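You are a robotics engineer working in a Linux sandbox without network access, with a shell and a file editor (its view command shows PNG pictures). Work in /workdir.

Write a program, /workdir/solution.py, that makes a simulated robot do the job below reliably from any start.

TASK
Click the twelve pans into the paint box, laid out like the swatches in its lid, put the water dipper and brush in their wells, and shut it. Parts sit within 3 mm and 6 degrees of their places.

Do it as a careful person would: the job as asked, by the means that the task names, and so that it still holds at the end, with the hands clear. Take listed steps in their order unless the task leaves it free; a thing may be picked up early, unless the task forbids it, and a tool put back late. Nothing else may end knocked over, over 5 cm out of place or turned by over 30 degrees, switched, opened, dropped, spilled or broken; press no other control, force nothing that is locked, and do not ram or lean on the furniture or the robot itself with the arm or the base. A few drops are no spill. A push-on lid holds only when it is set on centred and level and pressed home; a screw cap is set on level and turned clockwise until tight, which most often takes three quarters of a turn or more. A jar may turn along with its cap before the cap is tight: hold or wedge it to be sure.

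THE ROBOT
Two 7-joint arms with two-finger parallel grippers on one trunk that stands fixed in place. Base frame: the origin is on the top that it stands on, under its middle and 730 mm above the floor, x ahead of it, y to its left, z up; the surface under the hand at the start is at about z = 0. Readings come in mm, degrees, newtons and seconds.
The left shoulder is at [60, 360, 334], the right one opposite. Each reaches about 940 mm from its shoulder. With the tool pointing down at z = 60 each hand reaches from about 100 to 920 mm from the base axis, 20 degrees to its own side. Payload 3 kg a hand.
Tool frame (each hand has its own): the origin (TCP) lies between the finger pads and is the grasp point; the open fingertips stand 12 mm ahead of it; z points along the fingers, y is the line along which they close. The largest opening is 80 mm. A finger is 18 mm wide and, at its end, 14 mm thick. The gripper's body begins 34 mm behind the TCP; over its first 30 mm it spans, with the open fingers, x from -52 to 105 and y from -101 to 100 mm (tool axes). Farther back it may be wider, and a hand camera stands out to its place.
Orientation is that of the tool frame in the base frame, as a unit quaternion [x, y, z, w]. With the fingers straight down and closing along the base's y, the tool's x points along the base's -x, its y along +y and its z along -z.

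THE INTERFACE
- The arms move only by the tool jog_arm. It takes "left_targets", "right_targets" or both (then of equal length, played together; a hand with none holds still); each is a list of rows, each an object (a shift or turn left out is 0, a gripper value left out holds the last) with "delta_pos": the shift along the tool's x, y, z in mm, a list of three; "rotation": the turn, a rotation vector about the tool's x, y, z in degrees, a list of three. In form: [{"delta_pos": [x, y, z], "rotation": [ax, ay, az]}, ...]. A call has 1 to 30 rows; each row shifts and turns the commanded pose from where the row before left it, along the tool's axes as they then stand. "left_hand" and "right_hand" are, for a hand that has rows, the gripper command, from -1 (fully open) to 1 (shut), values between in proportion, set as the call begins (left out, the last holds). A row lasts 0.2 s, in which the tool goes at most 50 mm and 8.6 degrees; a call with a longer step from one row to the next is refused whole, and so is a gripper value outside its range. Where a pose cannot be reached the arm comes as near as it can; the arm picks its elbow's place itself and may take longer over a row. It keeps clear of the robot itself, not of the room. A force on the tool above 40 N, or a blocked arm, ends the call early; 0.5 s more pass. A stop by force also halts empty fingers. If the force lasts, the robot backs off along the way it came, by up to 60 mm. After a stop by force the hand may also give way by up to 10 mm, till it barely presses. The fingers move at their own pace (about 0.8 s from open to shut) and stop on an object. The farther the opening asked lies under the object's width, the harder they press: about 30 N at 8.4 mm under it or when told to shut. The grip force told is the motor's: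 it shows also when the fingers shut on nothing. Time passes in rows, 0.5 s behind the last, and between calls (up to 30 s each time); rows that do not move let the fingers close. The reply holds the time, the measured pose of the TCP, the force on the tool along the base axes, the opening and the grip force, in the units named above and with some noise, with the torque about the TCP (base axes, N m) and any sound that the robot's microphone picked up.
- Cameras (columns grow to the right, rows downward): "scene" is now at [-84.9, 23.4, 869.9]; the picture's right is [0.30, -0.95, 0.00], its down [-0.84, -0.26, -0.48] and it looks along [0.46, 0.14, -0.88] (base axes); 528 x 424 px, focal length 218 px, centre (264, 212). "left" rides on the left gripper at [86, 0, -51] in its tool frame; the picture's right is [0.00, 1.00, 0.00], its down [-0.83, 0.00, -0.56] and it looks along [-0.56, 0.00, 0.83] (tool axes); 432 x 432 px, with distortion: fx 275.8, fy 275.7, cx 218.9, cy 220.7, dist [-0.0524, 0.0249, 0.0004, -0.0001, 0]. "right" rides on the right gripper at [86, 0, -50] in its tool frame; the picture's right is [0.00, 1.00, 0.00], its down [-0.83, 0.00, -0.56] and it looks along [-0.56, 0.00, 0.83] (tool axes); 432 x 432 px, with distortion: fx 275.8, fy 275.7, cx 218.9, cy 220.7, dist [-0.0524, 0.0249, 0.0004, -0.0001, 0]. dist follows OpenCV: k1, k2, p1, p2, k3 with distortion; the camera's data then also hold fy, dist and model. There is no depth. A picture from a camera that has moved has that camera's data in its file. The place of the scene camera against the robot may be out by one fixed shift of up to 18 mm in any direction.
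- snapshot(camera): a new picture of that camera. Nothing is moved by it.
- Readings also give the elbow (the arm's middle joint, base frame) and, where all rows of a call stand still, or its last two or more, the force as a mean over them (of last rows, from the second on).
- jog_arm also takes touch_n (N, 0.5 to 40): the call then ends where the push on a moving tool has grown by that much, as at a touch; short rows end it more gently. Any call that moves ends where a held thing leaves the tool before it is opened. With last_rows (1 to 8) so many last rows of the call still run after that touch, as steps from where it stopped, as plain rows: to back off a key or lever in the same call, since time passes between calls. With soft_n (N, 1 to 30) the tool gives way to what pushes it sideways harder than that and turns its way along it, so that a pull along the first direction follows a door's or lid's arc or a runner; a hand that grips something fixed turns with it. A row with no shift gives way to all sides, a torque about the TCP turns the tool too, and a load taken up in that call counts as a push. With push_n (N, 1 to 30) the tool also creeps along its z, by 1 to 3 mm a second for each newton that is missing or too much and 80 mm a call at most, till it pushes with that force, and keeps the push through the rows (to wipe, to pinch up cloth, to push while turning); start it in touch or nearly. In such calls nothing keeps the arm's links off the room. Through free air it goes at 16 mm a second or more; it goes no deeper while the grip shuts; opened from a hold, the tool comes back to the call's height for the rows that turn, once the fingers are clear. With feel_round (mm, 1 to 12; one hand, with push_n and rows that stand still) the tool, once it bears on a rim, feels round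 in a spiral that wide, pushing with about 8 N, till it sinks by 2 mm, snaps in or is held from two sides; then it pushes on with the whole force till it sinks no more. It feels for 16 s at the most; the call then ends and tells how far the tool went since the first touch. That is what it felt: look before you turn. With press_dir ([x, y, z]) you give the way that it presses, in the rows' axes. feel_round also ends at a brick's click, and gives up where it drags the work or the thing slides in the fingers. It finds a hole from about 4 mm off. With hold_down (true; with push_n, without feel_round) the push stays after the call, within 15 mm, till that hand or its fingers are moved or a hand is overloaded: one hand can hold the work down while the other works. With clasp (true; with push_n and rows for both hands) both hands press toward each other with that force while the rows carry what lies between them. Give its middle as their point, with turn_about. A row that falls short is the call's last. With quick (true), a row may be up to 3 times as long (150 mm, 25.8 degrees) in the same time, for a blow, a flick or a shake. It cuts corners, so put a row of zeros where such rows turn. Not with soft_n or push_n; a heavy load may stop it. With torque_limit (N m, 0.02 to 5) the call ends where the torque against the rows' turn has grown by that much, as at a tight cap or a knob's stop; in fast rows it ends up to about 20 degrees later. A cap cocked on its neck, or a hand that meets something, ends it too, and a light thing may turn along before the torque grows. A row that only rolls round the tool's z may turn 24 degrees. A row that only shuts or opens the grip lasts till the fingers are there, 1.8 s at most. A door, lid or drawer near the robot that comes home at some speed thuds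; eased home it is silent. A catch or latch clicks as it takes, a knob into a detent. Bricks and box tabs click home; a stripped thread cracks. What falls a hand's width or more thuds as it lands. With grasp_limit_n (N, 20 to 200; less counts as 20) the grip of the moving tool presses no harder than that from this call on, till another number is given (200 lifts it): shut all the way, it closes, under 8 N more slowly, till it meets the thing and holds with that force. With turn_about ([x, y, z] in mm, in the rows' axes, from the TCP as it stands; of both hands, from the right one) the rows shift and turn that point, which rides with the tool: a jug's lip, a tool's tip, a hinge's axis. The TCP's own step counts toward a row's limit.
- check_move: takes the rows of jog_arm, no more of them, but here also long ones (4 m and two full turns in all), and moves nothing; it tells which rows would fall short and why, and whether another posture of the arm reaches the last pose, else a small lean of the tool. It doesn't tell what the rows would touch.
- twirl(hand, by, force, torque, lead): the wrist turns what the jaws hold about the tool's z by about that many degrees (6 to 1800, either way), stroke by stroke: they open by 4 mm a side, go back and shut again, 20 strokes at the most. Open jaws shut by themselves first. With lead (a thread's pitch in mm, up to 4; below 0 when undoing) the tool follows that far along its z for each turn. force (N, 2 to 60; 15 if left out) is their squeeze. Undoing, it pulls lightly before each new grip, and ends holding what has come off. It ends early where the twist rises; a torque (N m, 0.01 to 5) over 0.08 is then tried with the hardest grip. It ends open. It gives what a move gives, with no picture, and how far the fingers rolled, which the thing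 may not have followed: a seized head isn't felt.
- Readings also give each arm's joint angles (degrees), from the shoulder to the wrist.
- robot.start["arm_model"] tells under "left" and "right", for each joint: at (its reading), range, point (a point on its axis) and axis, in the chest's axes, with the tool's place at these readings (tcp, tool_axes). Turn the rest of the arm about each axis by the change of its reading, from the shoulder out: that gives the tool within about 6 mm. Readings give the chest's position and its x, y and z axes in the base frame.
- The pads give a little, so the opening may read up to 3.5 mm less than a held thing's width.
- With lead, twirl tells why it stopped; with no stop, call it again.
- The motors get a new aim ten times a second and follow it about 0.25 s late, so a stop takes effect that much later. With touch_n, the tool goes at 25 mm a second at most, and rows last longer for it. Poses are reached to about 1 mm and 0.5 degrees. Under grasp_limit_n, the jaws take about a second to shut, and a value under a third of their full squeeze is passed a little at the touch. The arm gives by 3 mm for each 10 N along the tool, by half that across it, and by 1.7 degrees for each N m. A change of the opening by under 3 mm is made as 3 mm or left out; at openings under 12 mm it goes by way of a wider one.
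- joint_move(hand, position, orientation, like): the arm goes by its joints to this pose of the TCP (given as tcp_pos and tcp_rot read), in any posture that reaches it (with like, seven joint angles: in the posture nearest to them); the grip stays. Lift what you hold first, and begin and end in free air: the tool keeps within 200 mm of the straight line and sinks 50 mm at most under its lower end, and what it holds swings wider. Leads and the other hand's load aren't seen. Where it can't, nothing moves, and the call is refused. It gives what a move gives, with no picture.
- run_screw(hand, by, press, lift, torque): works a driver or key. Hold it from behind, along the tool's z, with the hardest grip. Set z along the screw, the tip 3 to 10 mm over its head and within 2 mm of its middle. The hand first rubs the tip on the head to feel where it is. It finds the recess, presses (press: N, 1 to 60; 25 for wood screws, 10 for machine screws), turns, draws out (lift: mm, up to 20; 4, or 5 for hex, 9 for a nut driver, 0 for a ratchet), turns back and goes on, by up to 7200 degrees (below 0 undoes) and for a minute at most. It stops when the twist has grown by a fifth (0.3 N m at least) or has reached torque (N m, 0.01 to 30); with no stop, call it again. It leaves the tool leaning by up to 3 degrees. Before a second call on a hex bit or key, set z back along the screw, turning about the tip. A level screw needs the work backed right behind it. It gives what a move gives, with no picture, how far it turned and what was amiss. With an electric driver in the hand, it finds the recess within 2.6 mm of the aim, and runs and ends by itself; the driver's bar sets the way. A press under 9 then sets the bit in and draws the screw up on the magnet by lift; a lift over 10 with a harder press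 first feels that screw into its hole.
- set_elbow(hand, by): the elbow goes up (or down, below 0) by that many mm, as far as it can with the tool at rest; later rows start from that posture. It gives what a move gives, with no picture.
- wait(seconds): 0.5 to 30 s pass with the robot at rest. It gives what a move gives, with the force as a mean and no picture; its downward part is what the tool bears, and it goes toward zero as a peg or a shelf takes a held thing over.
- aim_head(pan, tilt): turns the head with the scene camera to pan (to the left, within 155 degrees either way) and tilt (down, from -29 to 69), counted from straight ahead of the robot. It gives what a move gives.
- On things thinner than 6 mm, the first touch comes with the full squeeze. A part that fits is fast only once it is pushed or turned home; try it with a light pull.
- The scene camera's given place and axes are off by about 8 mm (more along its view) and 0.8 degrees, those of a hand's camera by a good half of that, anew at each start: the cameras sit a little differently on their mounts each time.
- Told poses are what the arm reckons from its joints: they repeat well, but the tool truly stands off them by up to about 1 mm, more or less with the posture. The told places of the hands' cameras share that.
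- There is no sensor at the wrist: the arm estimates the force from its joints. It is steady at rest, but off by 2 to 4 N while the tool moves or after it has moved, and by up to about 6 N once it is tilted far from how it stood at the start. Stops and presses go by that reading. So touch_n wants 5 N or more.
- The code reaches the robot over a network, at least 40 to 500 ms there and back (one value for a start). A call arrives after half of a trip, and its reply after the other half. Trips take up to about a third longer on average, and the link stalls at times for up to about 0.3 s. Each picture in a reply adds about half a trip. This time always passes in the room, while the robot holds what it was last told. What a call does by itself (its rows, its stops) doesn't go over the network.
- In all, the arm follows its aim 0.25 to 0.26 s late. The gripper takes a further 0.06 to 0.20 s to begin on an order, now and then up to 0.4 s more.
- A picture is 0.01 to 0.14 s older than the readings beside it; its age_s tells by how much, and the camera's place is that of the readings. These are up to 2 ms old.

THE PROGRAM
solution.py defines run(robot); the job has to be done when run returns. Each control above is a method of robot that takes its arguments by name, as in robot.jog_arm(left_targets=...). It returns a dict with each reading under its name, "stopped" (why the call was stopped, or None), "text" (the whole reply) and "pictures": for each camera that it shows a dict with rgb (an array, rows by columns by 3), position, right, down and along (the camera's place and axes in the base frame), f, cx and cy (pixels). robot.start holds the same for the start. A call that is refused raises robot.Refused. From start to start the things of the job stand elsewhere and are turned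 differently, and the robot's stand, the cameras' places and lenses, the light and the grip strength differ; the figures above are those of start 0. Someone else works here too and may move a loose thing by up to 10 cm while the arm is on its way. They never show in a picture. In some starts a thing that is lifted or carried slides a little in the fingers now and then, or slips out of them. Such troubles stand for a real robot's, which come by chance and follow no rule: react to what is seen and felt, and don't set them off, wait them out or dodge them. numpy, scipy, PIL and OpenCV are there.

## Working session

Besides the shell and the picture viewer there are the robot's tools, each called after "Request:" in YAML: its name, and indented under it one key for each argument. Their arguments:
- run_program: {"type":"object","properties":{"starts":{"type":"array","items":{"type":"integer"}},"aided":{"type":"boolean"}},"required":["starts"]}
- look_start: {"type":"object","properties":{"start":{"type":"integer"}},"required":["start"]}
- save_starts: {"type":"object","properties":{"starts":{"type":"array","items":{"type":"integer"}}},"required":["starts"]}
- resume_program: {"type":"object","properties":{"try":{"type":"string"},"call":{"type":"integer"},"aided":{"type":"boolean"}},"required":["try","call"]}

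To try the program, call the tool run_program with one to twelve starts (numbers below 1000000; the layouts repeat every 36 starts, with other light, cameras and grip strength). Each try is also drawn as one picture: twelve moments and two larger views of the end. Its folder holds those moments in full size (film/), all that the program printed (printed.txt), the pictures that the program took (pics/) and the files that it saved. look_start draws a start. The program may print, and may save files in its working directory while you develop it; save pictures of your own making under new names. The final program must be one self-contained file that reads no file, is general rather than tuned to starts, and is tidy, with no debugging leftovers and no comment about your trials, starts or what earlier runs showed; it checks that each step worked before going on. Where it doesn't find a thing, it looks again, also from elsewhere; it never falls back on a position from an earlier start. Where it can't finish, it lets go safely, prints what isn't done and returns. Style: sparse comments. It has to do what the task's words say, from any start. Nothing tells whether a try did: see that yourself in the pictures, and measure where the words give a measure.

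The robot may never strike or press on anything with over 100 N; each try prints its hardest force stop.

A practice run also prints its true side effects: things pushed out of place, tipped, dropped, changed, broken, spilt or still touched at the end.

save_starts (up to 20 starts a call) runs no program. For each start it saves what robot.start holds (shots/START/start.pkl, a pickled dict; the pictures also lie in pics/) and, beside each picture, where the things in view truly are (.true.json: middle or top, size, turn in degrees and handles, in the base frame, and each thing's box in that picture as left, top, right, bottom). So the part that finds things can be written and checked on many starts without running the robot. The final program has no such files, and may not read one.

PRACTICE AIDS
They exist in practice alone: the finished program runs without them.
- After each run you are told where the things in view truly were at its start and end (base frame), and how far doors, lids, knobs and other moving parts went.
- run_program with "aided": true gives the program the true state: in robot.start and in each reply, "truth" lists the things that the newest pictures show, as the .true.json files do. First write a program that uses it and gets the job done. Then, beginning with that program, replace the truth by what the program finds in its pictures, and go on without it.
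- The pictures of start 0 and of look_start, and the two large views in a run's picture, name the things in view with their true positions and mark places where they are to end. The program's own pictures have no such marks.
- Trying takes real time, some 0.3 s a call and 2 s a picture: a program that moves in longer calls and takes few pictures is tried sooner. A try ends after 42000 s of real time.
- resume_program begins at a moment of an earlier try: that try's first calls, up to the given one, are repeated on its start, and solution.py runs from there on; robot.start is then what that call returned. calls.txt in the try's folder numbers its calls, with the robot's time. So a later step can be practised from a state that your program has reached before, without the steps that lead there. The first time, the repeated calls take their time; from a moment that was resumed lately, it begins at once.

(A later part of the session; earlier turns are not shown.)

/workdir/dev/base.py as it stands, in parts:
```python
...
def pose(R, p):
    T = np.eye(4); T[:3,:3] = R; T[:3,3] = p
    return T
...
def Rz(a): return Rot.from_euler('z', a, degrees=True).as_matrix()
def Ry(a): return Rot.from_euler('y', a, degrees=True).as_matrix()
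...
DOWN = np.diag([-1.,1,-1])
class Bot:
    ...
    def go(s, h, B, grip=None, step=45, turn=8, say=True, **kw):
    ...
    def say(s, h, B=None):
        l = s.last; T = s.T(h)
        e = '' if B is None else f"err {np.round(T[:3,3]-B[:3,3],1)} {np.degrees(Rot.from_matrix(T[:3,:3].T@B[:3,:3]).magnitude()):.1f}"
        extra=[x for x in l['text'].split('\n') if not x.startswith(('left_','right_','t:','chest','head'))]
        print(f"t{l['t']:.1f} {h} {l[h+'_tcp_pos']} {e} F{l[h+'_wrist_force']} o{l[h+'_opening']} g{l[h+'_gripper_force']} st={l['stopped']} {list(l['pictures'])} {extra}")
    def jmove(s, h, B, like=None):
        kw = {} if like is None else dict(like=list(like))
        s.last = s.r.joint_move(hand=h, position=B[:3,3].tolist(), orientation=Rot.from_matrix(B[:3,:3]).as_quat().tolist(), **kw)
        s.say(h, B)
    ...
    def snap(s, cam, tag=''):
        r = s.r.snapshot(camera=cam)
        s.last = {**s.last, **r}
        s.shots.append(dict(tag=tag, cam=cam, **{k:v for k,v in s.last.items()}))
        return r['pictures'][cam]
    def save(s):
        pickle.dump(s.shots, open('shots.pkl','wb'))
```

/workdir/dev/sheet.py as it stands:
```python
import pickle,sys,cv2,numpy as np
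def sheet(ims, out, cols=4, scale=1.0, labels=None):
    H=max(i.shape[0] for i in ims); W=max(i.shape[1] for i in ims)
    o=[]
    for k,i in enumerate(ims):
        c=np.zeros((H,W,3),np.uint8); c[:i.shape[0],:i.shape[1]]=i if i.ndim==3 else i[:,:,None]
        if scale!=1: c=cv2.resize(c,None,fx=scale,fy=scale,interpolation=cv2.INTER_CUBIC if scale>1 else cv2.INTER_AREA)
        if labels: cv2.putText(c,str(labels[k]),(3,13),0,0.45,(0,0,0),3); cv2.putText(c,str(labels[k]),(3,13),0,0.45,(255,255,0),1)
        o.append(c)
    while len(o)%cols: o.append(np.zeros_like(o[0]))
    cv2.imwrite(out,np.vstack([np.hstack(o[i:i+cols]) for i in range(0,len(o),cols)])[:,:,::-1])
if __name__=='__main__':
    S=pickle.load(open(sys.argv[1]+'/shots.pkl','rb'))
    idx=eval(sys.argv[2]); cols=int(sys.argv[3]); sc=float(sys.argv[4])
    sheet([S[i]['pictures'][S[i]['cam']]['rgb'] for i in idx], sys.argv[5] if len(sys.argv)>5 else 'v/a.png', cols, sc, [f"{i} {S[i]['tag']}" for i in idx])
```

View /workdir/v/a.png

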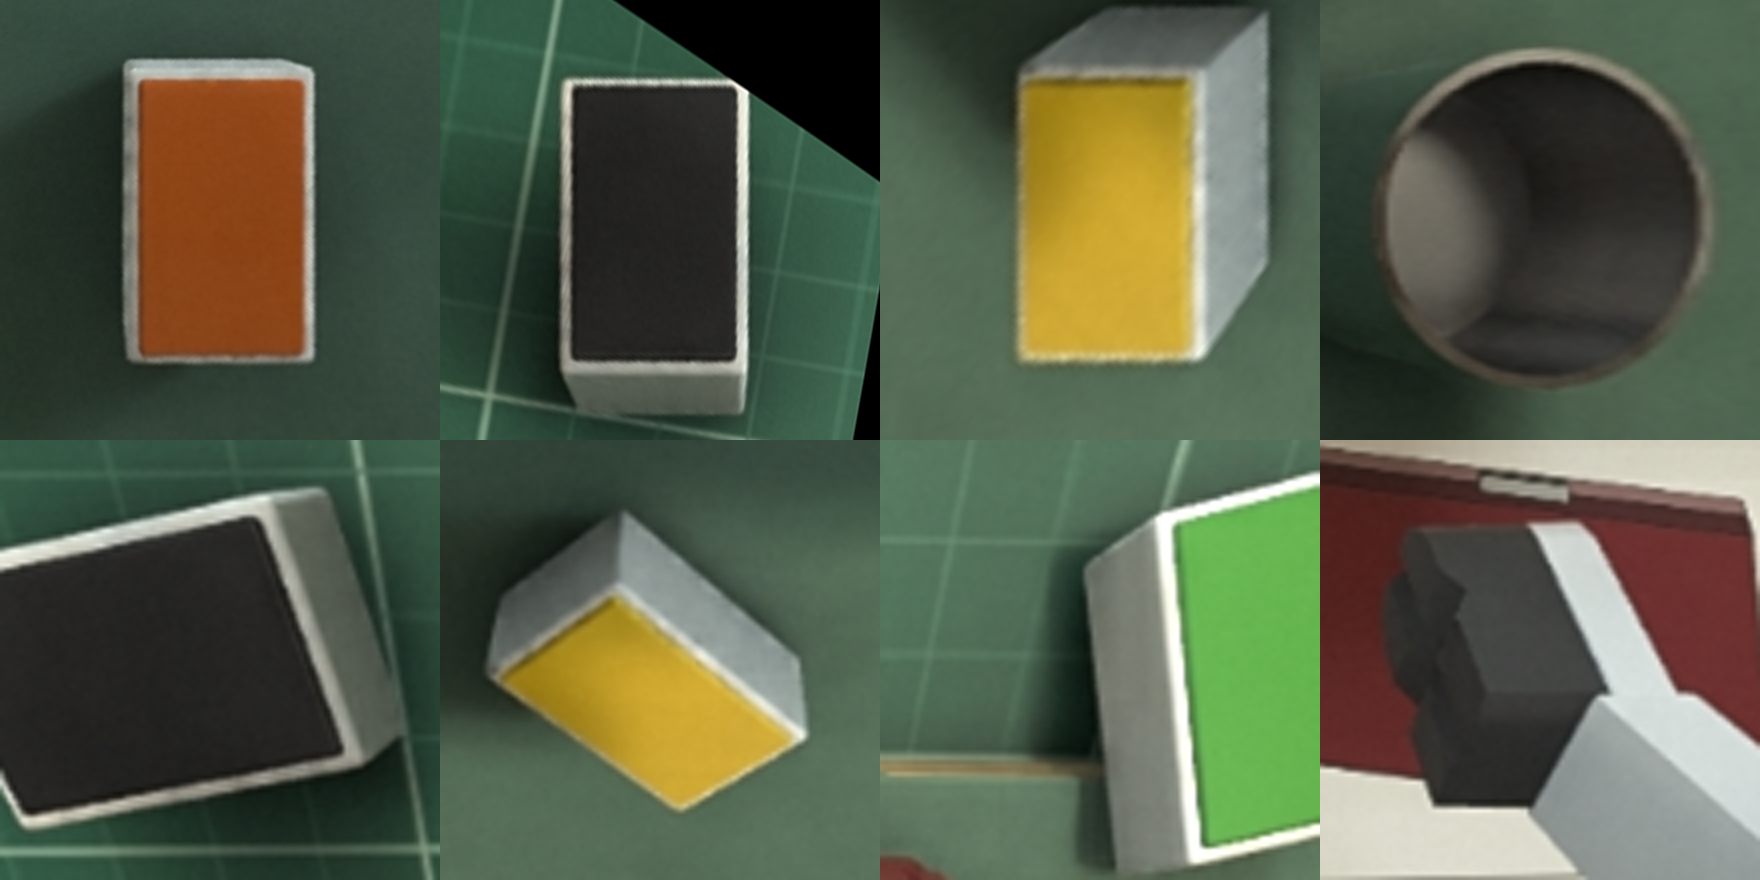

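View /workdir/v/b.png

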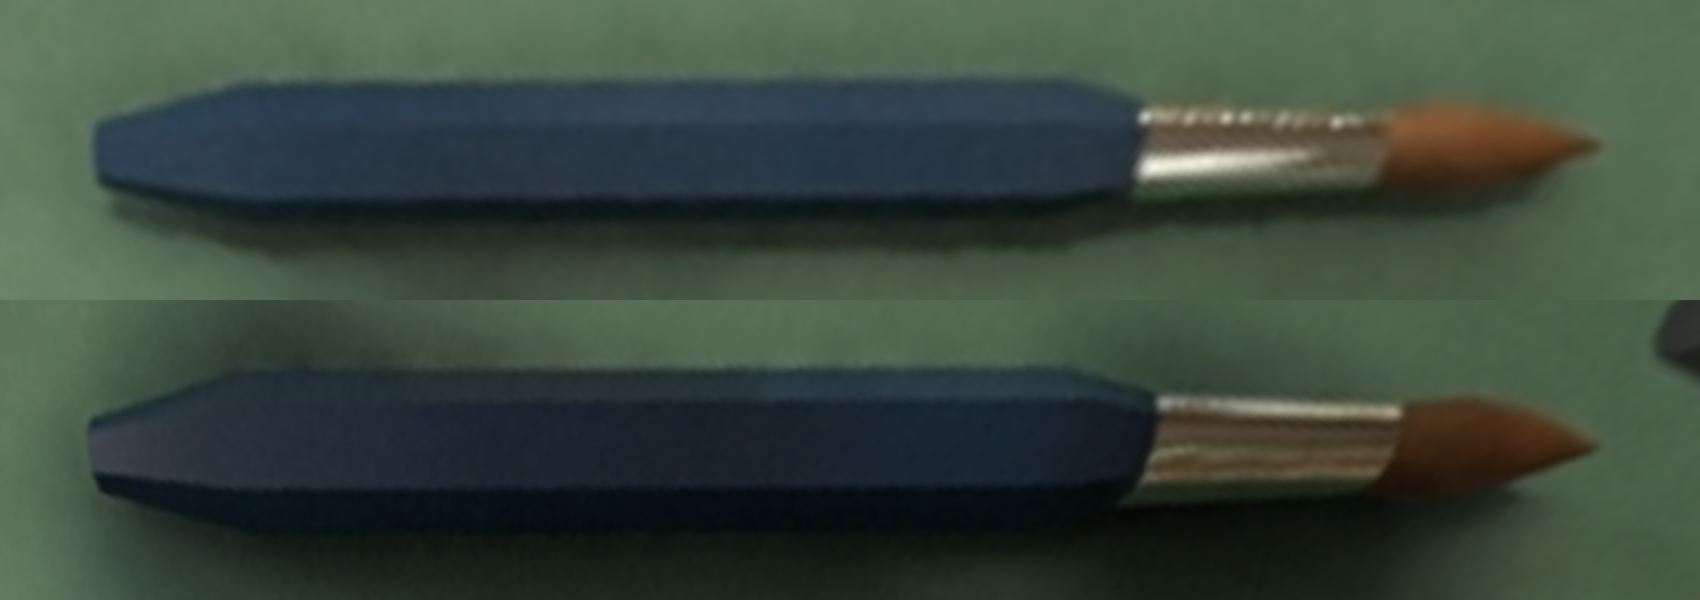

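```bash
cd /workdir; cat dev/base.py > solution.py; cat >> solution.py <<'E'
def run(robot):
    b = Bot(robot)
    tr={t['name']:t for t in robot.start['truth']}
    G=lambda w:1-w/40
    def jog(rows, **kw):
        b.last = robot.jog_arm(left_targets=rows, **kw); print('  ',kw,end=' '); b.say('left')
    def show(n):
        print([t for t in b.last['truth'] if t['name'] in (n,'paint box')])
    try:
        b.go('right', pose(DOWN,[450,-360,450]))
        for n,dst,off,mode in (('yellow paint pan',(528,56),0,0),('orange paint pan',(504.5,56),1.5,1),('pink paint pan',(457.5,56),0,2),('black paint pan',(410.5,106),1.0,0),('water dipper',(377,78),0,0),('watercolor brush',(450,149),0,0)):
            t=tr[n]; c=t['centre']; foot=t['foot_top_z'][0]; print('=====',n)
            yaw=(t['yaw']+90)%180-90 if 'dip' not in n else 0
            w=t['size'][1]; h=18.5 if 'brush' not in n else 15
            b.go('left', pose(Rz(yaw)@DOWN,[c[0],c[1],130]),grip=G(w+14),say=False)
            b.go('left', pose(Rz(yaw)@DOWN,[c[0],c[1],foot+45]),say=False); b.snap('left','pre')
            b.go('left', pose(Rz(yaw)@DOWN,[c[0],c[1],foot+h]),step=10)
            jog([{}]*3,left_hand=1)
            b.go('left', pose(Rz(yaw)@DOWN,[c[0],c[1],130])); b.snap('left','held'); show(n)
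            R=DOWN if 'brush' not in n else Rz(-179.9)@DOWN
            b.go('left', pose(R,[dst[0]+off,dst[1],130]),say=False)
            b.go('left', pose(R,[dst[0]+off,dst[1],22+h+4]),step=20); b.snap('left','over'); show(n)
            if mode==0:
                jog([dict(delta_pos=[0,0,1])]*14,touch_n=5)
                for f in (5,10,15,20,28): jog([{}]*6,push_n=f)
            elif mode==1:
                jog([{}]*6,push_n=25,feel_round=3)
            else:
                for i in range(8): jog([dict(delta_pos=[0,0,1.5])])
            b.snap('left','in'); show(n)
            jog([{}]*2,left_hand=G(w+5))
            b.go('left', pose(R,[dst[0],dst[1],75]),step=20); b.snap('left','out'); show(n)
            b.go('left', pose(R,[dst[0],dst[1],130]),say=False)
        b.go('left', pose(Rz(-90)@DOWN,[450,100,130]),say=False)
        b.go('left', pose(DOWN,[450,100,100]),say=False)
        for i in range(8):
            jog([dict(delta_pos=[0,0,-3]),dict(delta_pos=[0,0,3])])
    finally:
        b.save()
E
```

```text
(no output)
```

Request:
run_program:
  starts: [1]
  aided: true

```text
start 1: the program ran to its end; ended at 168 s after 134 calls; force stops 0; side effects: none; picture: runs/007_start1/film.png
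truly, at the start (base frame, mm): paint box middle [450.0, 100.0, 15.0], turned -180.0 degrees; water dipper middle [214.0, -91.0, 17.0], turned -175.0 degrees; watercolor brush middle [706.0, -66.0, 14.0], turned -63.0 degrees; yellow paint pan middle [270.0, 62.0, 15.0], turned 132.0 degrees; orange paint pan middle [208.0, 65.0, 15.0], turned 60.0 degrees; red paint pan middle [115.0, 235.0, 7.0], turned 46.0 degrees; pink paint pan middle [681.0, 74.0, 15.0], turned 130.0 degrees; purple paint pan middle [64.0, 57.0, 13.0], turned -106.0 degrees; blue paint pan middle [554.0, 249.0, 7.0], turned -30.0 degrees; teal paint pan middle [115.0, 101.0, 15.0], turned -157.0 degrees; green paint pan middle [575.0, 184.0, 12.0], turned -167.0 degrees; beige paint pan middle [761.0, 96.0, 15.0], turned 93.0 degrees; brown paint pan middle [660.0, 226.0, 7.0], turned 162.0 degrees; gray paint pan middle [767.0, 161.0, 15.0], turned -139.0 degrees; black paint pan middle [404.0, 243.0, 7.0], turned 100.0 degrees; paint box lid middle [450.0, -35.0, 46.0], turned to 150.0 degrees (shut 0.0, open 150.0)
truly, at the end (base frame, mm): paint box middle [449.0, 107.0, 15.0], turned -178.0 degrees; water dipper middle [377.0, 77.0, 28.0], turned -175.0 degrees; watercolor brush middle [450.0, 149.0, 28.0], turned -180.0 degrees; yellow paint pan middle [528.0, 65.0, 24.0], turned -178.0 degrees; orange paint pan middle [505.0, 65.0, 25.0], turned 1.0 degrees; pink paint pan middle [458.0, 55.0, 27.0], turned -178.0 degrees; purple paint pan middle [64.0, 57.0, 12.0], turned -105.0 degrees; teal paint pan middle [115.0, 101.0, 15.0], turned -157.0 degrees; beige paint pan middle [761.0, 96.0, 15.0], turned 93.0 degrees; gray paint pan middle [767.0, 161.0, 15.0], turned -139.0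 degrees; black paint pan middle [414.0, 105.0, 29.0], turned -179.0 degrees; green project board middle [450.0, 10.0, 4.0], turned -180.0 degrees; paint box lid middle [453.0, -28.0, 46.0], turned to 150.0 degrees (shut 0.0, open 150.0); paint box leaflet middle [423.0, -272.0, 133.0], turned -177.0 degrees
truly, parts that move: paint box lid turns from 0 (shut) to 150 (open) degrees: 150 at the start, 150 to 150 on the way, 150 at the end
8 g26.8 st=None [] ["left joints allow a turn about the tool's z of: [40.0, -320.0]"]
   {'push_n': 20} t148.8 left [451.1, 149.5, 35.1]  F[-2.2, 2.7, 19.0] o11.8 g26.7 st=None [] ["left joints allow a turn about the tool's z of: [40.0, -320.0]"]
   {'push_n': 28} t150.6 left [451.3, 149.4, 34.2]  F[-4.0, 1.8, 26.4] o11.8 g27.3 st=None [] ["left joints allow a turn about the tool's z of: [30.0, -320.0]"]
[{'name': 'paint box', 'centre': [449.0, 107.0, 15.0], 'size': [200.0, 135.0, 14.0], 'yaw': -178.0, 'tilt': 0, 'foot_top_z': [8.0, 22.0]}, {'name': 'watercolor brush', 'centre': [450.0, 149.0, 28.0], 'size': [150.0, 13.0, 11.0], 'yaw': -180.0, 'tilt': 0, 'foot_top_z': [22.0, 33.0]}]
   {'left_hand': 0.55} t152.3 left [451.3, 149.4, 34.2]  F[-0.1, 0.1, 0.6] o17.9 g0.0 st=None [] ["left joints allow a turn about the tool's z of: [40.0, -320.0]"]
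t153.4 left [448.5, 149.2, 65.5] err [-1.5  0.2 -9.5] 0.1 F[0.6, -0.3, -1.6] o17.9 g0.0 st=None [] ["left joints allow a turn about the tool's z of: [40.0, -320.0]"]
[{'name': 'paint box', 'centre': [449.0, 107.0, 15.0], 'size': [200.0, 135.0, 14.0], 'yaw': -178.0, 'tilt': 0, 'foot_top_z': [8.0, 22.0]}, {'name': 'watercolor brush', 'centre': [450.0, 149.0, 28.0], 'size': [150.0, 13.0, 11.0], 'yaw': -180.0, 'tilt': 0, 'foot_top_z': [22.0, 33.0]}]
   {} t161.3 left [450.4, 100.3, 99.8]  F[-0.6, 0.5, 0.1] o17.9 g0.0 st=None [] ["left joints allow a turn about the tool's z of: [230.0, -130.0]"]
   {} t162.2 left [450.3, 100.1, 100.1]  F[-0.4, 0.6, 0.4] o17.9 g0.0 st=None [] ["left joints allow a turn about the tool's z of: [230.0, -130.0]"]
   {} t163.2 left [449.5, 100.2, 100.2]  F[-0.6, 0.1, 0.5] o17.9 g0.1 st=None [] ["left joints allow a turn about the tool's z of: [230.0, -130.0]"]
   {} t164.1 left [449.6, 100.2, 100.0]  F[-0.5, -0.2, 0.8] o17.9 g0.0 st=None [] ["left joints allow a turn about the tool's z of: [230.0, -130.0]"]
   {} t165.0 left [449.8, 100.3, 100.2]  F[-0.4, -0.3, 0.9] o17.9 g0.1 st=None [] ["left joints allow a turn about the tool's z of: [230.0, -130.0]"]
   {} t166.0 left [449.8, 100.2, 100.1]  F[-0.6, -0.6, 0.6] o17.9 g0.0 st=None [] ["left joints allow a turn about the tool's z of: [230.0, -130.0]"]
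   {} t166.9 left [450.0, 100.1, 100.2]  F[-0.6, 0.0, 0.3] o17.9 g0.1 st=None [] ["left joints allow a turn about the tool's z of: [230.0, -130.0]"]
   {} t167.9 left [450.1, 100.2, 99.9]  F[-0.8, -0.8, 0.3] o17.9 g0.0 st=None [] ["left joints allow a turn about the tool's z of: [230.0, -130.0]"]
```

```bash
cd /workdir; sed -E 's/"left joints allow[^"]*"//; s/st=None//; s/\[\]//g' runs/007_start1/printed.txt | sed -E "s/'size': \[[^]]*\], //g; s/'(name|centre|box|foot_top_z)': //g" | cut -c1-330 | head -60; python3 dev/sheet.py runs/007_start1 "[0,1,2,3,4,7,8,9,12,14,22,27]" 4 1 v/a.png
```

```text
t2.3 right [449.4, -360.2, 449.9] err [-0.6 -0.2 -0.1] 0.2 F[1.8, -2.3, 0.6] o80.2 g0.1   ["right joints allow a turn about the tool's z of: [180.0, -270.0]"]
===== yellow paint pan
t7.0 left [270.2, 61.9, 26.1] err [ 0.2 -0.1 -0.4] 0.4 F[-0.3, 0.4, 0.7] o44.1 g0.1   
   {'left_hand': 1} t8.3 left [270.3, 62.0, 26.3]  F[-0.2, 0.5, 1.0] o29.3 g27.1   
t9.4 left [270.5, 62.0, 130.2] err [0.5 0.  0.2] 0.3 F[-0.2, -0.6, -1.7] o29.3 g27.2   
[{'paint box', [450.0, 100.0, 15.0], 'yaw': -180.0, 'tilt': 0, [8.0, 22.0]}, {'yellow paint pan', [270.0, 62.0, 118.0], 'yaw': 132.0, 'tilt': 1, [112.0, 125.0]}]
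t13.0 left [528.4, 55.8, 44.3] err [ 0.4 -0.2 -0.2] 0.4 F[-0.3, -1.4, -0.2] o29.3 g27.7   
[{'paint box', [450.0, 100.0, 15.0], 'yaw': -180.0, 'tilt': 0, [8.0, 22.0]}, {'yellow paint pan', [528.0, 56.0, 33.0], 'yaw': -180.0, 'tilt': 1, [26.0, 39.0]}]
   {'touch_n': 5} t15.9 left [528.9, 55.8, 36.7]  F[0.1, -1.3, 1.2] o29.3 g26.9 st=stopped in row 11 (left hand): the force on the tool changed by as much as was asked; the commanded pose now lies on the row's line, as far along as the tool got  [, "stopped in row 11 (left hand): the force on the tool changed by as much as was a
   {'push_n': 5} t17.6 left [528.8, 55.7, 36.6]  F[0.1, -0.6, 5.2] o29.3 g26.7   
   {'push_n': 10} t19.4 left [529.0, 55.7, 36.5]  F[-0.4, 0.6, 9.6] o29.3 g27.2   
   {'push_n': 15} t21.1 left [529.1, 55.6, 36.4]  F[-2.1, 1.9, 14.6] o29.3 g27.0   
   {'push_n': 20} t22.8 left [529.2, 55.6, 36.3]  F[-4.9, 3.7, 21.5] o29.3 g27.3   
   {'push_n': 28} t24.6 left [528.4, 55.8, 35.4]  F[-10.3, 6.0, 29.7] o29.3 g27.1   [, 'heard: snap']
[{'paint box', [450.0, 100.0, 15.0], 'yaw': 180.0, 'tilt': 0, [8.0, 22.0]}, {'yellow paint pan', [528.0, 56.0, 24.0], 'yaw': -180.0, 'tilt': 0, [17.0, 30.0]}]
   {'left_hand': 0.125} t26.6 left [528.1, 56.2, 35.9]  F[0.5, 0.6, 1.8] o35.0 g0.1   
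t27.6 left [527.3, 55.2, 62.8] err [ -0.7  -0.8 -12.2] 0.3 F[-0.5, -1.3, -1.1] o35.3 g0.2   
[{'paint box', [450.0, 100.0, 15.0], 'yaw': 180.0, 'tilt': 0, [8.0, 22.0]}, {'yellow paint pan', [528.0, 55.0, 24.0], 'yaw': 180.0, 'tilt': 0, [17.0, 30.0]}]
===== orange paint pan
t34.7 left [208.5, 65.4, 25.9] err [ 0.5  0.4 -0.6] 0.3 F[-0.9, -0.3, 0.5] o44.5 g0.0   
   {'left_hand': 1} t36.2 left [208.3, 65.3, 26.0]  F[-1.1, -0.2, 0.5] o29.3 g26.8   
t37.4 left [207.7, 64.8, 130.3] err [-0.3 -0.2  0.3] 0.2 F[-1.6, -0.7, -1.0] o29.3 g26.8   
[{'paint box', [450.0, 100.0, 15.0], 'yaw': 180.0, 'tilt': 0, [8.0, 22.0]}, {'orange paint pan', [208.0, 64.0, 119.0], 'yaw': 60.0, 'tilt': 0, [112.0, 125.0]}]
t41.4 left [505.6, 55.7, 43.4] err [-0.4 -0.3 -1.1] 0.7 F[-1.0, -0.4, 0.1] o29.3 g26.5   
[{'paint box', [450.0, 100.0, 15.0], 'yaw': 180.0, 'tilt': 0, [8.0, 22.0]}, {'orange paint pan', [505.0, 56.0, 32.0], 'yaw': 0.0, 'tilt': 0, [26.0, 39.0]}]
   {'push_n': 25, 'feel_round': 3} t50.8 left [504.9, 65.1, 35.9]  F[-3.5, -1.0, 8.3] o29.3 g26.8   [, 'the left tool went since the first touch: [-0.9, 9.1, -0.1]']
[{'paint box', [448.0, 107.0, 15.0], 'yaw': -178.0, 'tilt': 0, [8.0, 22.0]}, {'orange paint pan', [504.0, 65.0, 25.0], 'yaw': 1.0, 'tilt': 0, [18.0, 31.0]}]
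   {'left_hand': 0.125} t52.4 left [504.9, 65.0, 36.0]  F[-0.7, 0.3, 0.4] o35.3 g0.1   
t53.6 left [503.5, 56.8, 71.3] err [-1.   0.8 -3.7] 0.1 F[-0.3, 0.1, -1.0] o35.3 g0.1   
[{'paint box', [448.0, 107.0, 15.0], 'yaw': -178.0, 'tilt': 0, [8.0, 22.0]}, {'orange paint pan', [504.0, 65.0, 25.0], 'yaw': 1.0, 'tilt': 0, [18.0, 31.0]}]
===== pink paint pan
t58.7 left [680.8, 73.8, 26.2] err [-0.2 -0.2 -0.3] 0.4 F[-1.0, -1.0, -0.4] o44.1 g0.0   
   {'left_hand': 1} t60.0 left [681.0, 74.2, 26.3]  F[-0.7, -0.8, -0.5] o29.3 g26.8   
t61.2 left [680.3, 73.9, 130.4] err [-0.7 -0.1  0.4] 0.2 F[0.0, -0.4, -0.5] o29.3 g27.0   
[{'paint box', [448.0, 107.0, 15.0], 'yaw': -178.0, 'tilt': 0, [8.0, 22.0]}, {'pink paint pan', [680.0, 74.0, 118.0], 'yaw': 129.0, 'tilt': 0, [112.0, 125.0]}]
t64.8 left [457.9, 56.2, 44.5] err [0.4 0.2 0. ] 0.5 F[-0.8, -0.1, -0.1] o29.3 g27.1   
[{'paint box', [448.0, 107.0, 15.0], 'yaw': -178.0, 'tilt': 0, [8.0, 22.0]}, {'pink paint pan', [458.0, 56.0, 33.0], 'yaw': 179.0, 'tilt': 0, [26.0, 39.0]}]
   {} t65.6 left [457.8, 55.3, 43.7]  F[-0.8, 0.3, -0.2] o29.3 g27.3   
   {} t66.3 left [457.7, 55.2, 42.5]  F[-0.7, 0.4, -0.2] o29.3 g27.5   
   {} t67.1 left [457.8, 55.2, 40.9]  F[-0.3, 0.7, 0.0] o29.3 g27.0   
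   {} t67.8 left [457.8, 55.5, 40.4]  F[-0.4, -0.2, 2.5] o29.3 g27.1   
   {} t68.6 left [457.8, 55.5, 40.4]  F[-2.9, 2.4, 8.8] o29.3 g27.0   
   {} t69.3 left [457.9, 55.5, 40.4]  F[-3.9, 2.9, 11.5] o29.3 g26.8   
   {} t70.1 left [457.9, 55.5, 40.4]  F[-5.7, 4.0, 17.2] o29.3 g27.3   
   {} t70.8 left [457.9, 55.4, 40.4]  F[-6.7, 4.6, 20.2] o29.3 g27.3   
[{'paint box', [448.0, 107.0, 15.0], 'yaw': -178.0, 'tilt': 0, [8.0, 22.0]}, {'pink paint pan', [458.0, 55.0, 29.0], 'yaw': 179.0, 'tilt': 0, [22.0, 35.0]}]
   {'left_hand': 0.125} t73.2 left [457.5, 55.4, 40.2]  F[-0.2, 0.7, 0.2] o35.3 g0.1   
t74.1 left [457.5, 56.4, 67.9] err [ 0.   0.4 -7.1] 0.3 F[0.1, -0.1, -0.8] o35.3 g0.1   
[{'paint box', [448.0, 107.0, 15.0], 'yaw': -178.0, 'tilt': 0, [8.0, 22.0]}, {'pink paint pan', [458.0, 56.0, 27.0], 'yaw': -178.0, 'tilt': 14, [17.0, 37.0]}]
===== black paint pan
t80.3 left [403.6, 243.2, 18.4] err [-0.4  0.2 -0.1] 0.3 F[-0.3, -0.5, -0.5] o44.1 g0.0   
   {'left_hand': 1} t81.7 left [403.6, 243.8, 18.6]  F[-0.7, -0.7, -0.5] o29.3 g27.2   
t83.6 left [403.9, 243.5, 129.6] err [-0.1  0.5 -0.4] 0.1 F[-0.9, -0.9, -0.3] o29.3 g27.1   
[{'paint box', [448.0, 107.0, 15.0], 'yaw': -178.0, 'tilt': 0, [8.0, 22.0]}, {'black paint pan', [404.0, 242.0, 118.0], 'yaw': 100.0, 'tilt': 1, [111.0, 124.0]}]
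t87.7 left [411.6, 106.0, 44.2] err [ 0.1  0.  -0.3] 0.4 F[-0.1, -0.7, 0.6] o29.3 g27.0   
[{'paint box', [448.0, 107.0, 15.0], 'yaw': -178.0, 'tilt': 0, [8.0, 22.0]}, {'black paint pan', [413.0, 106.0, 32.0], 'yaw': -180.0, 'tilt': 1, [26.0, 39.0]}]
   {'touch_n': 5} t89.8 left [411.2, 105.7, 40.5]  F[-1.0, -0.6, 3.0] o29.3 g27.0 st=stopped in row 7 (left hand): the force on the tool changed by as much as was asked; the commanded pose now lies on the row's line, as far along as the tool got  [, "stopped in row 7 (left hand): the force on the tool changed by as much as was a
   {'push_n': 5} t91.6 left [411.5, 105.5, 40.5]  F[-0.9, -0.8, 5.6] o29.3 g27.3   
   {'push_n': 10} t93.3 left [411.7, 105.5, 40.1]  F[-2.0, -0.7, 10.0] o29.3 g27.1   
   {'push_n': 15} t95.1 left [412.0, 105.3, 40.1]  F[1.2, -1.3, 13.8] o29.3 g26.9   
```

View /workdir/v/a.png

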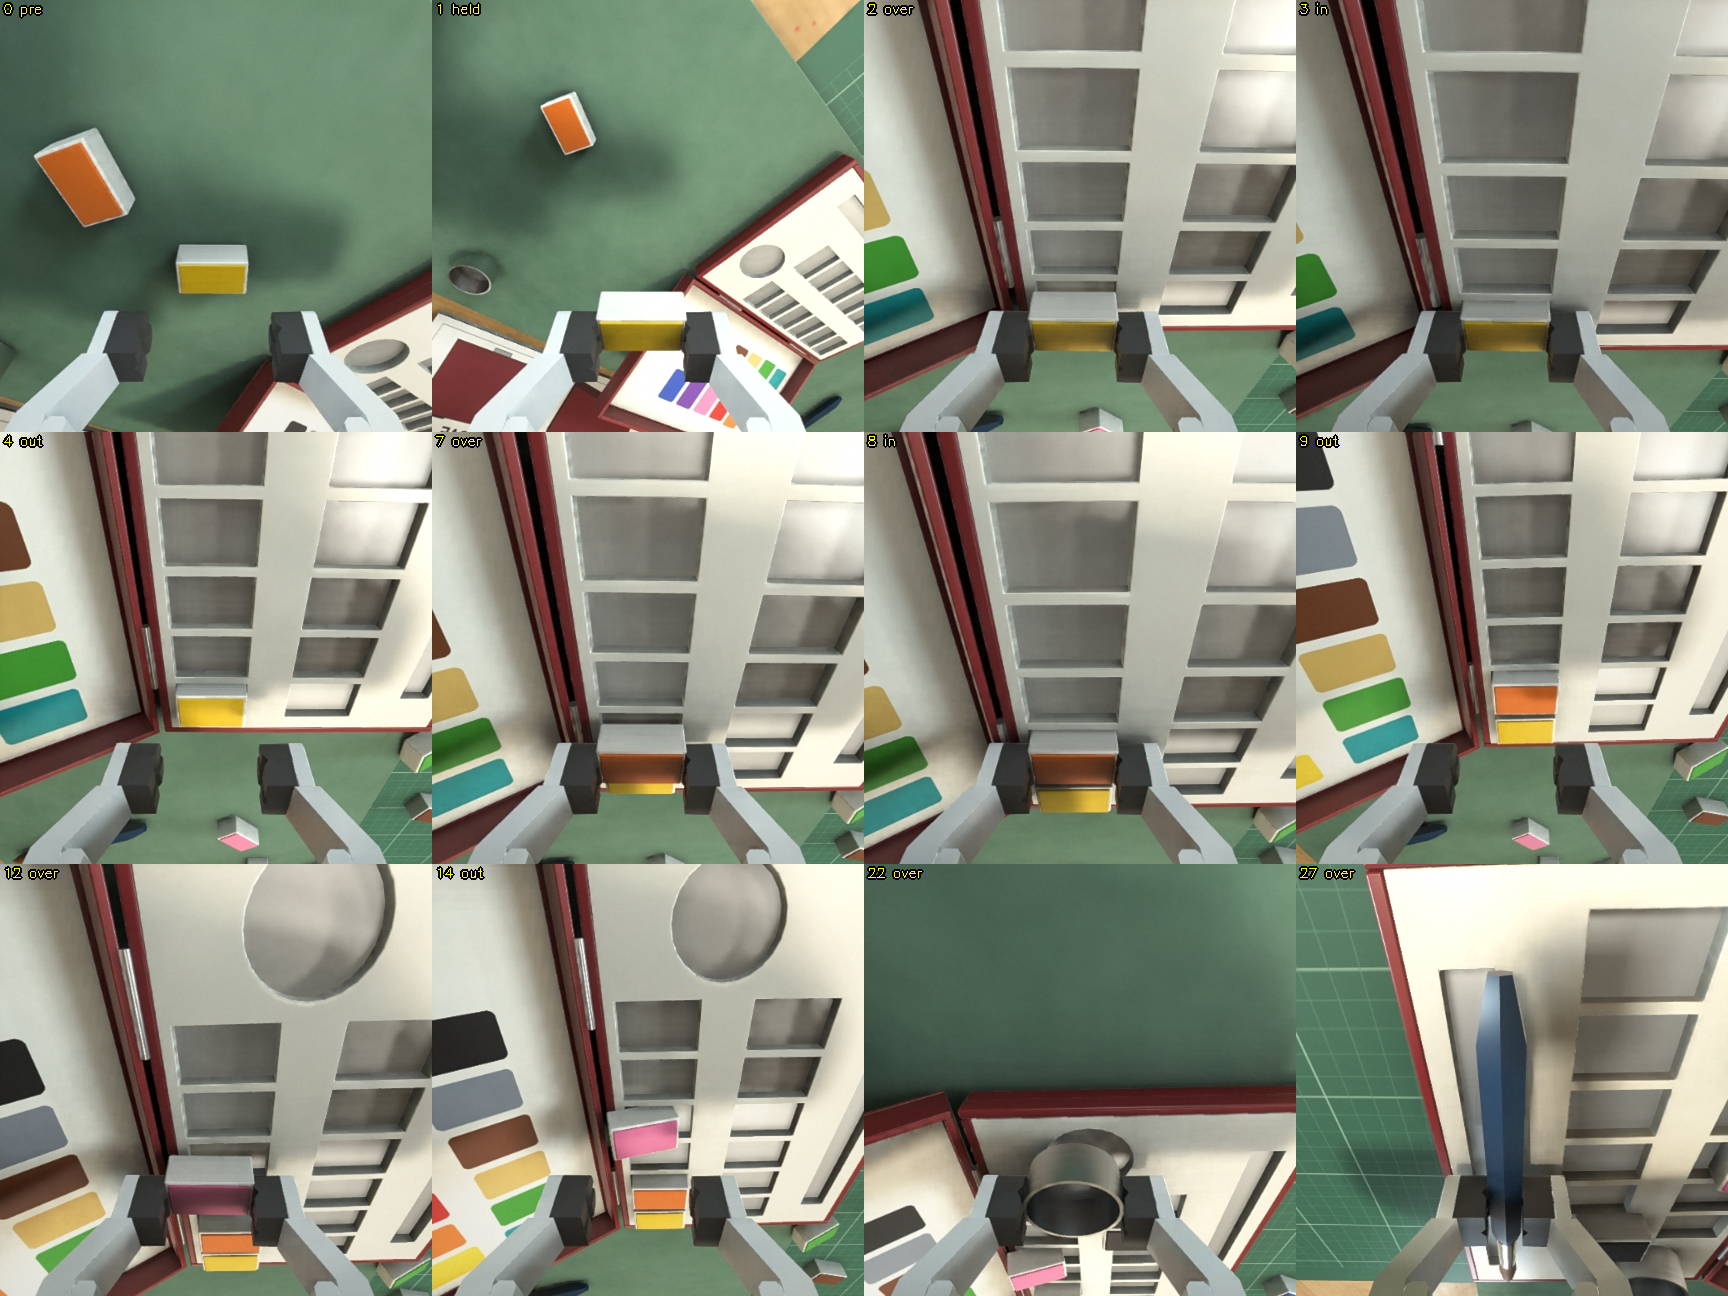

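```bash
cd /workdir; cat dev/base.py > solution.py; cat >> solution.py <<'E'
def run(robot):
    b = Bot(robot)
    tr={t['name']:t for t in robot.start['truth']}
    G=lambda w:1-w/40
    def jog(rows, **kw):
        b.last = robot.jog_arm(left_targets=rows, **kw); print('  ',kw,end=' '); b.say('left')
    def show(n):
        print([(t['name'],t['centre'],t.get('yaw'),t.get('tilt'),t.get('now'),t.get('foot_top_z')) for t in b.last['truth'] if t['name'] in (n,'paint box')])
    try:
        b.go('right', pose(DOWN,[450,-360,450]))
        for n,dst,off,mode in (('water dipper',(377,78),0,0),('watercolor brush',(450,149),0,0)):
            t=tr[n]; c=t['centre']; foot=t['foot_top_z'][0]; print('=====',n)
            yaw=(t['yaw']+90)%180-90 if 'dip' not in n else 0
            w=t['size'][1]; h=19.5 if 'brush' not in n else 15
            b.go('left', pose(Rz(yaw)@DOWN,[c[0],c[1],130]),grip=G(w+14),say=False)
            b.go('left', pose(Rz(yaw)@DOWN,[c[0],c[1],foot+45]),say=False); b.snap('left','pre')
            b.go('left', pose(Rz(yaw)@DOWN,[c[0],c[1],foot+h]),step=10)
            jog([{}]*3,left_hand=1)
            b.go('left', pose(Rz(yaw)@DOWN,[c[0],c[1],130])); b.snap('left','held'); show(n)
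            R=DOWN if 'brush' not in n else Rz(-179.9)@DOWN
            b.go('left', pose(R,[dst[0]+off,dst[1],130]),say=False)
            b.go('left', pose(R,[dst[0]+off,dst[1],22+h+4]),step=20); b.snap('left','over'); show(n)
            jog([dict(delta_pos=[0,0,1])]*14,touch_n=5)
            b.snap('left','in'); show(n)
            for i in range(4): jog([dict(delta_pos=[0,0,2])])
            b.snap('left','in'); show(n)
            jog([dict(delta_pos=[0,0,-8])])
            jog([{}]*2,left_hand=G(w+5))
            b.go('left', pose(R,[dst[0],dst[1],75]),step=20); b.snap('left','out'); show(n)
            if 'brush' in n:
                jog([{}]*2,left_hand=1)
                b.go('left', pose(R,[dst[0],dst[1],35]),step=3,touch_n=5)
                for i in range(5): jog([dict(delta_pos=[0,0,2])])
                b.snap('left','in'); show(n)
            b.go('left', pose(R,[dst[0],dst[1],130]),say=False)
        R=Ry(-55)@Rz(-179.9)@DOWN
        def at(a,x,u=118,v=32):
            a=np.radians(a)
            return pose(R,[x,31.5+u*np.cos(a)-v*np.sin(a),22+u*np.sin(a)+v*np.cos(a)])
        b.go('left',pose(Rz(-179.9)@DOWN,[320,50,200]))
        b.jmove('left',at(110,300))
        b.go('left',at(153,300)); b.snap('left','lid');  b.snap('scene','lid'); print(b.last['left_joint angles'])
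        b.go('left',at(153,358),step=10); b.snap('left','lid')
        for a in range(145,5,-10):
            b.go('left',at(a,358),step=10)
            if a%20==5: b.snap('scene','lid'); show('paint box lid')
        b.go('left',at(60,358)); b.snap('scene','lid'); show('paint box lid')
        b.jmove('left',pose(DOWN,[450,155,130])); b.snap('left','lid')
        b.go('left',pose(DOWN,[450,155,40]),step=4,touch_n=5); b.snap('scene','lid'); show('paint box lid')
        for i in range(5): jog([dict(delta_pos=[0,0,2])])
        b.go('left',pose(Rz(-90)@DOWN,[450,155,100]));b.snap('left','lid'); b.snap('scene','lid'); show('paint box lid')
    finally:
        b.save()
E
cat > dev/pr.sh <<'E'
#!/bin/bash
sed -E 's/"(left|right) joints allow[^"]*"//; s/st=None//; s/\[\]//g' $1/printed.txt | cut -c1-${2:-220}
E
chmod +x dev/pr.sh
```

```text
(no output)
```

Request:
run_program:
  starts: [1]
  aided: true

```text
start 1: the program ran to its end; ended at 97 s after 95 calls; force stops 0; side effects: none; picture: runs/008_start1/film.png
truly, at the start (base frame, mm): paint box middle [450.0, 100.0, 15.0], turned -180.0 degrees; water dipper middle [214.0, -91.0, 17.0], turned -175.0 degrees; watercolor brush middle [706.0, -66.0, 14.0], turned -63.0 degrees; yellow paint pan middle [270.0, 62.0, 15.0], turned 132.0 degrees; orange paint pan middle [208.0, 65.0, 15.0], turned 60.0 degrees; red paint pan middle [115.0, 235.0, 7.0], turned 46.0 degrees; pink paint pan middle [681.0, 74.0, 15.0], turned 130.0 degrees; purple paint pan middle [64.0, 57.0, 13.0], turned -106.0 degrees; blue paint pan middle [554.0, 249.0, 7.0], turned -30.0 degrees; teal paint pan middle [115.0, 101.0, 15.0], turned -157.0 degrees; green paint pan middle [575.0, 184.0, 12.0],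 turned -167.0 degrees; beige paint pan middle [761.0, 96.0, 15.0], turned 93.0 degrees; brown paint pan middle [660.0, 226.0, 7.0], turned 162.0 degrees; gray paint pan middle [767.0, 161.0, 15.0], turned -139.0 degrees; black paint pan middle [404.0, 243.0, 7.0], turned 100.0 degrees; paint box lid middle [450.0, -35.0, 46.0], turned to 150.0 degrees (shut 0.0, open 150.0)
truly, at the end (base frame, mm): paint box middle [452.0, 98.0, 15.0], turned -178.0 degrees; yellow paint pan middle [270.0, 62.0, 15.0], turned 132.0 degrees; orange paint pan middle [208.0, 65.0, 15.0], turned 60.0 degrees; red paint pan middle [115.0, 235.0, 7.0], turned 46.0 degrees; pink paint pan middle [681.0, 74.0, 15.0], turned 130.0 degrees; purple paint pan middle [64.0, 57.0, 12.0], turned -106.0 degrees; blue paint pan middle [554.0, 249.0, 7.0], turned -30.0 degrees; teal paint pan middle [115.0, 101.0, 15.0], turned -157.0 degrees; green paint pan middle [575.0, 184.0, 12.0], turned -167.0 degrees; beige paint pan middle [761.0, 96.0, 15.0], turned 93.0 degrees; gray paint pan middle [767.0, 161.0, 15.0], turned -139.0 degrees; black paint pan middle [404.0, 243.0, 7.0], turned 100.0 degrees; paint box lid middle [452.0, 99.0, 35.0], turned to -0.0 degrees (shut 0.0, open 150.0); green project board middle [450.0, 10.0, 4.0], turned -180.0 degrees; paint box leaflet middle [423.0, -272.0, 133.0], turned -177.0 degrees
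truly, parts that move: paint box lid turns from 0 (shut) to 150 (open) degrees: 150 at the start, -0 to 150 on the way, -0 at the end
7.2, 124.0, 100.6] err [-0.8 -0.9 -0.3] 0.4 F[-0.7, -1.2, 0.9] o0.0 g21.3 st=None [] ["left joints allow a turn about the tool's z of: [190.0, -190.0]"]
[('paint box', [452.0, 98.0, 15.0], -178.0, 0, None, [8.0, 22.0]), ('paint box lid', [452.0, 99.0, 35.0], None, None, -0.0, None)]
t80.9 left [358.7, 137.5, 83.9] err [0.7 0.3 0.4] 0.1 F[-1.3, -1.5, 1.0] o0.0 g21.2 st=None [] ["left joints allow a turn about the tool's z of: [190.0, -180.0]"]
t82.1 left [357.8, 62.4, 140.4] err [-0.2 -0.4  0.2] 0.3 F[-1.8, -0.7, 0.4] o0.0 g20.8 st=None [] ["left joints allow a turn about the tool's z of: [180.0, -160.0]"]
[('paint box', [452.0, 98.0, 15.0], -178.0, 0, None, [8.0, 22.0]), ('paint box lid', [452.0, 99.0, 35.0], None, None, -0.0, None)]
t85.4 left [450.1, 155.1, 130.1] err [0.1 0.1 0.1] 0.2 F[-0.3, -1.3, -0.9] o0.0 g21.0 st=None [] []
t90.5 left [449.4, 154.7, 51.0] err [-0.6 -0.3 11. ] 0.3 F[-0.3, 0.3, -0.7] o0.0 g21.4 st=stopped in row 22 (left hand): the force on the tool changed by as much as was asked; the commanded pose now lies on the row's line, as far along as the tool got [] ["left joints allow a turn about the tool's z of: [280.0, -140.0]", "stopped in row 22 (left hand): the force on the tool changed by as much as was asked; the commanded pose now lies on the row's line, as far along as the tool got"]
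[('paint box', [452.0, 98.0, 15.0], -178.0, 0, None, [8.0, 22.0]), ('paint box lid', [452.0, 99.0, 35.0], None, None, -0.0, None)]
   {} t91.3 left [449.8, 154.7, 50.9]  F[-1.4, 1.4, 4.5] o0.0 g20.6 st=None [] ["left joints allow a turn about the tool's z of: [280.0, -140.0]"]
   {} t92.0 left [449.8, 154.7, 50.9]  F[-3.9, 2.1, 10.3] o0.0 g21.0 st=None [] ["left joints allow a turn about the tool's z of: [280.0, -140.0]"]
   {} t92.8 left [449.8, 154.7, 50.9]  F[-5.6, 3.2, 16.0] o0.0 g20.7 st=None [] ["left joints allow a turn about the tool's z of: [280.0, -140.0]"]
   {} t93.5 left [449.8, 154.7, 50.9]  F[-7.5, 4.0, 21.5] o0.0 g21.3 st=None [] ["left joints allow a turn about the tool's z of: [280.0, -140.0]"]
   {} t94.3 left [449.8, 154.7, 50.9]  F[-9.2, 4.9, 27.5] o0.0 g20.8 st=None [] ["left joints allow a turn about the tool's z of: [280.0, -140.0]"]
t97.2 left [450.5, 155.2, 90.6] err [ 0.5  0.2 -9.4] 0.3 F[-0.8, -0.4, -0.8] o0.0 g20.6 st=None [] ["left joints allow a turn about the tool's z of: [190.0, -180.0]"]
[('paint box', [452.0, 98.0, 15.0], -178.0, 0, None, [8.0, 22.0]), ('paint box lid', [452.0, 99.0, 35.0], None, None, -0.0, None)]
```

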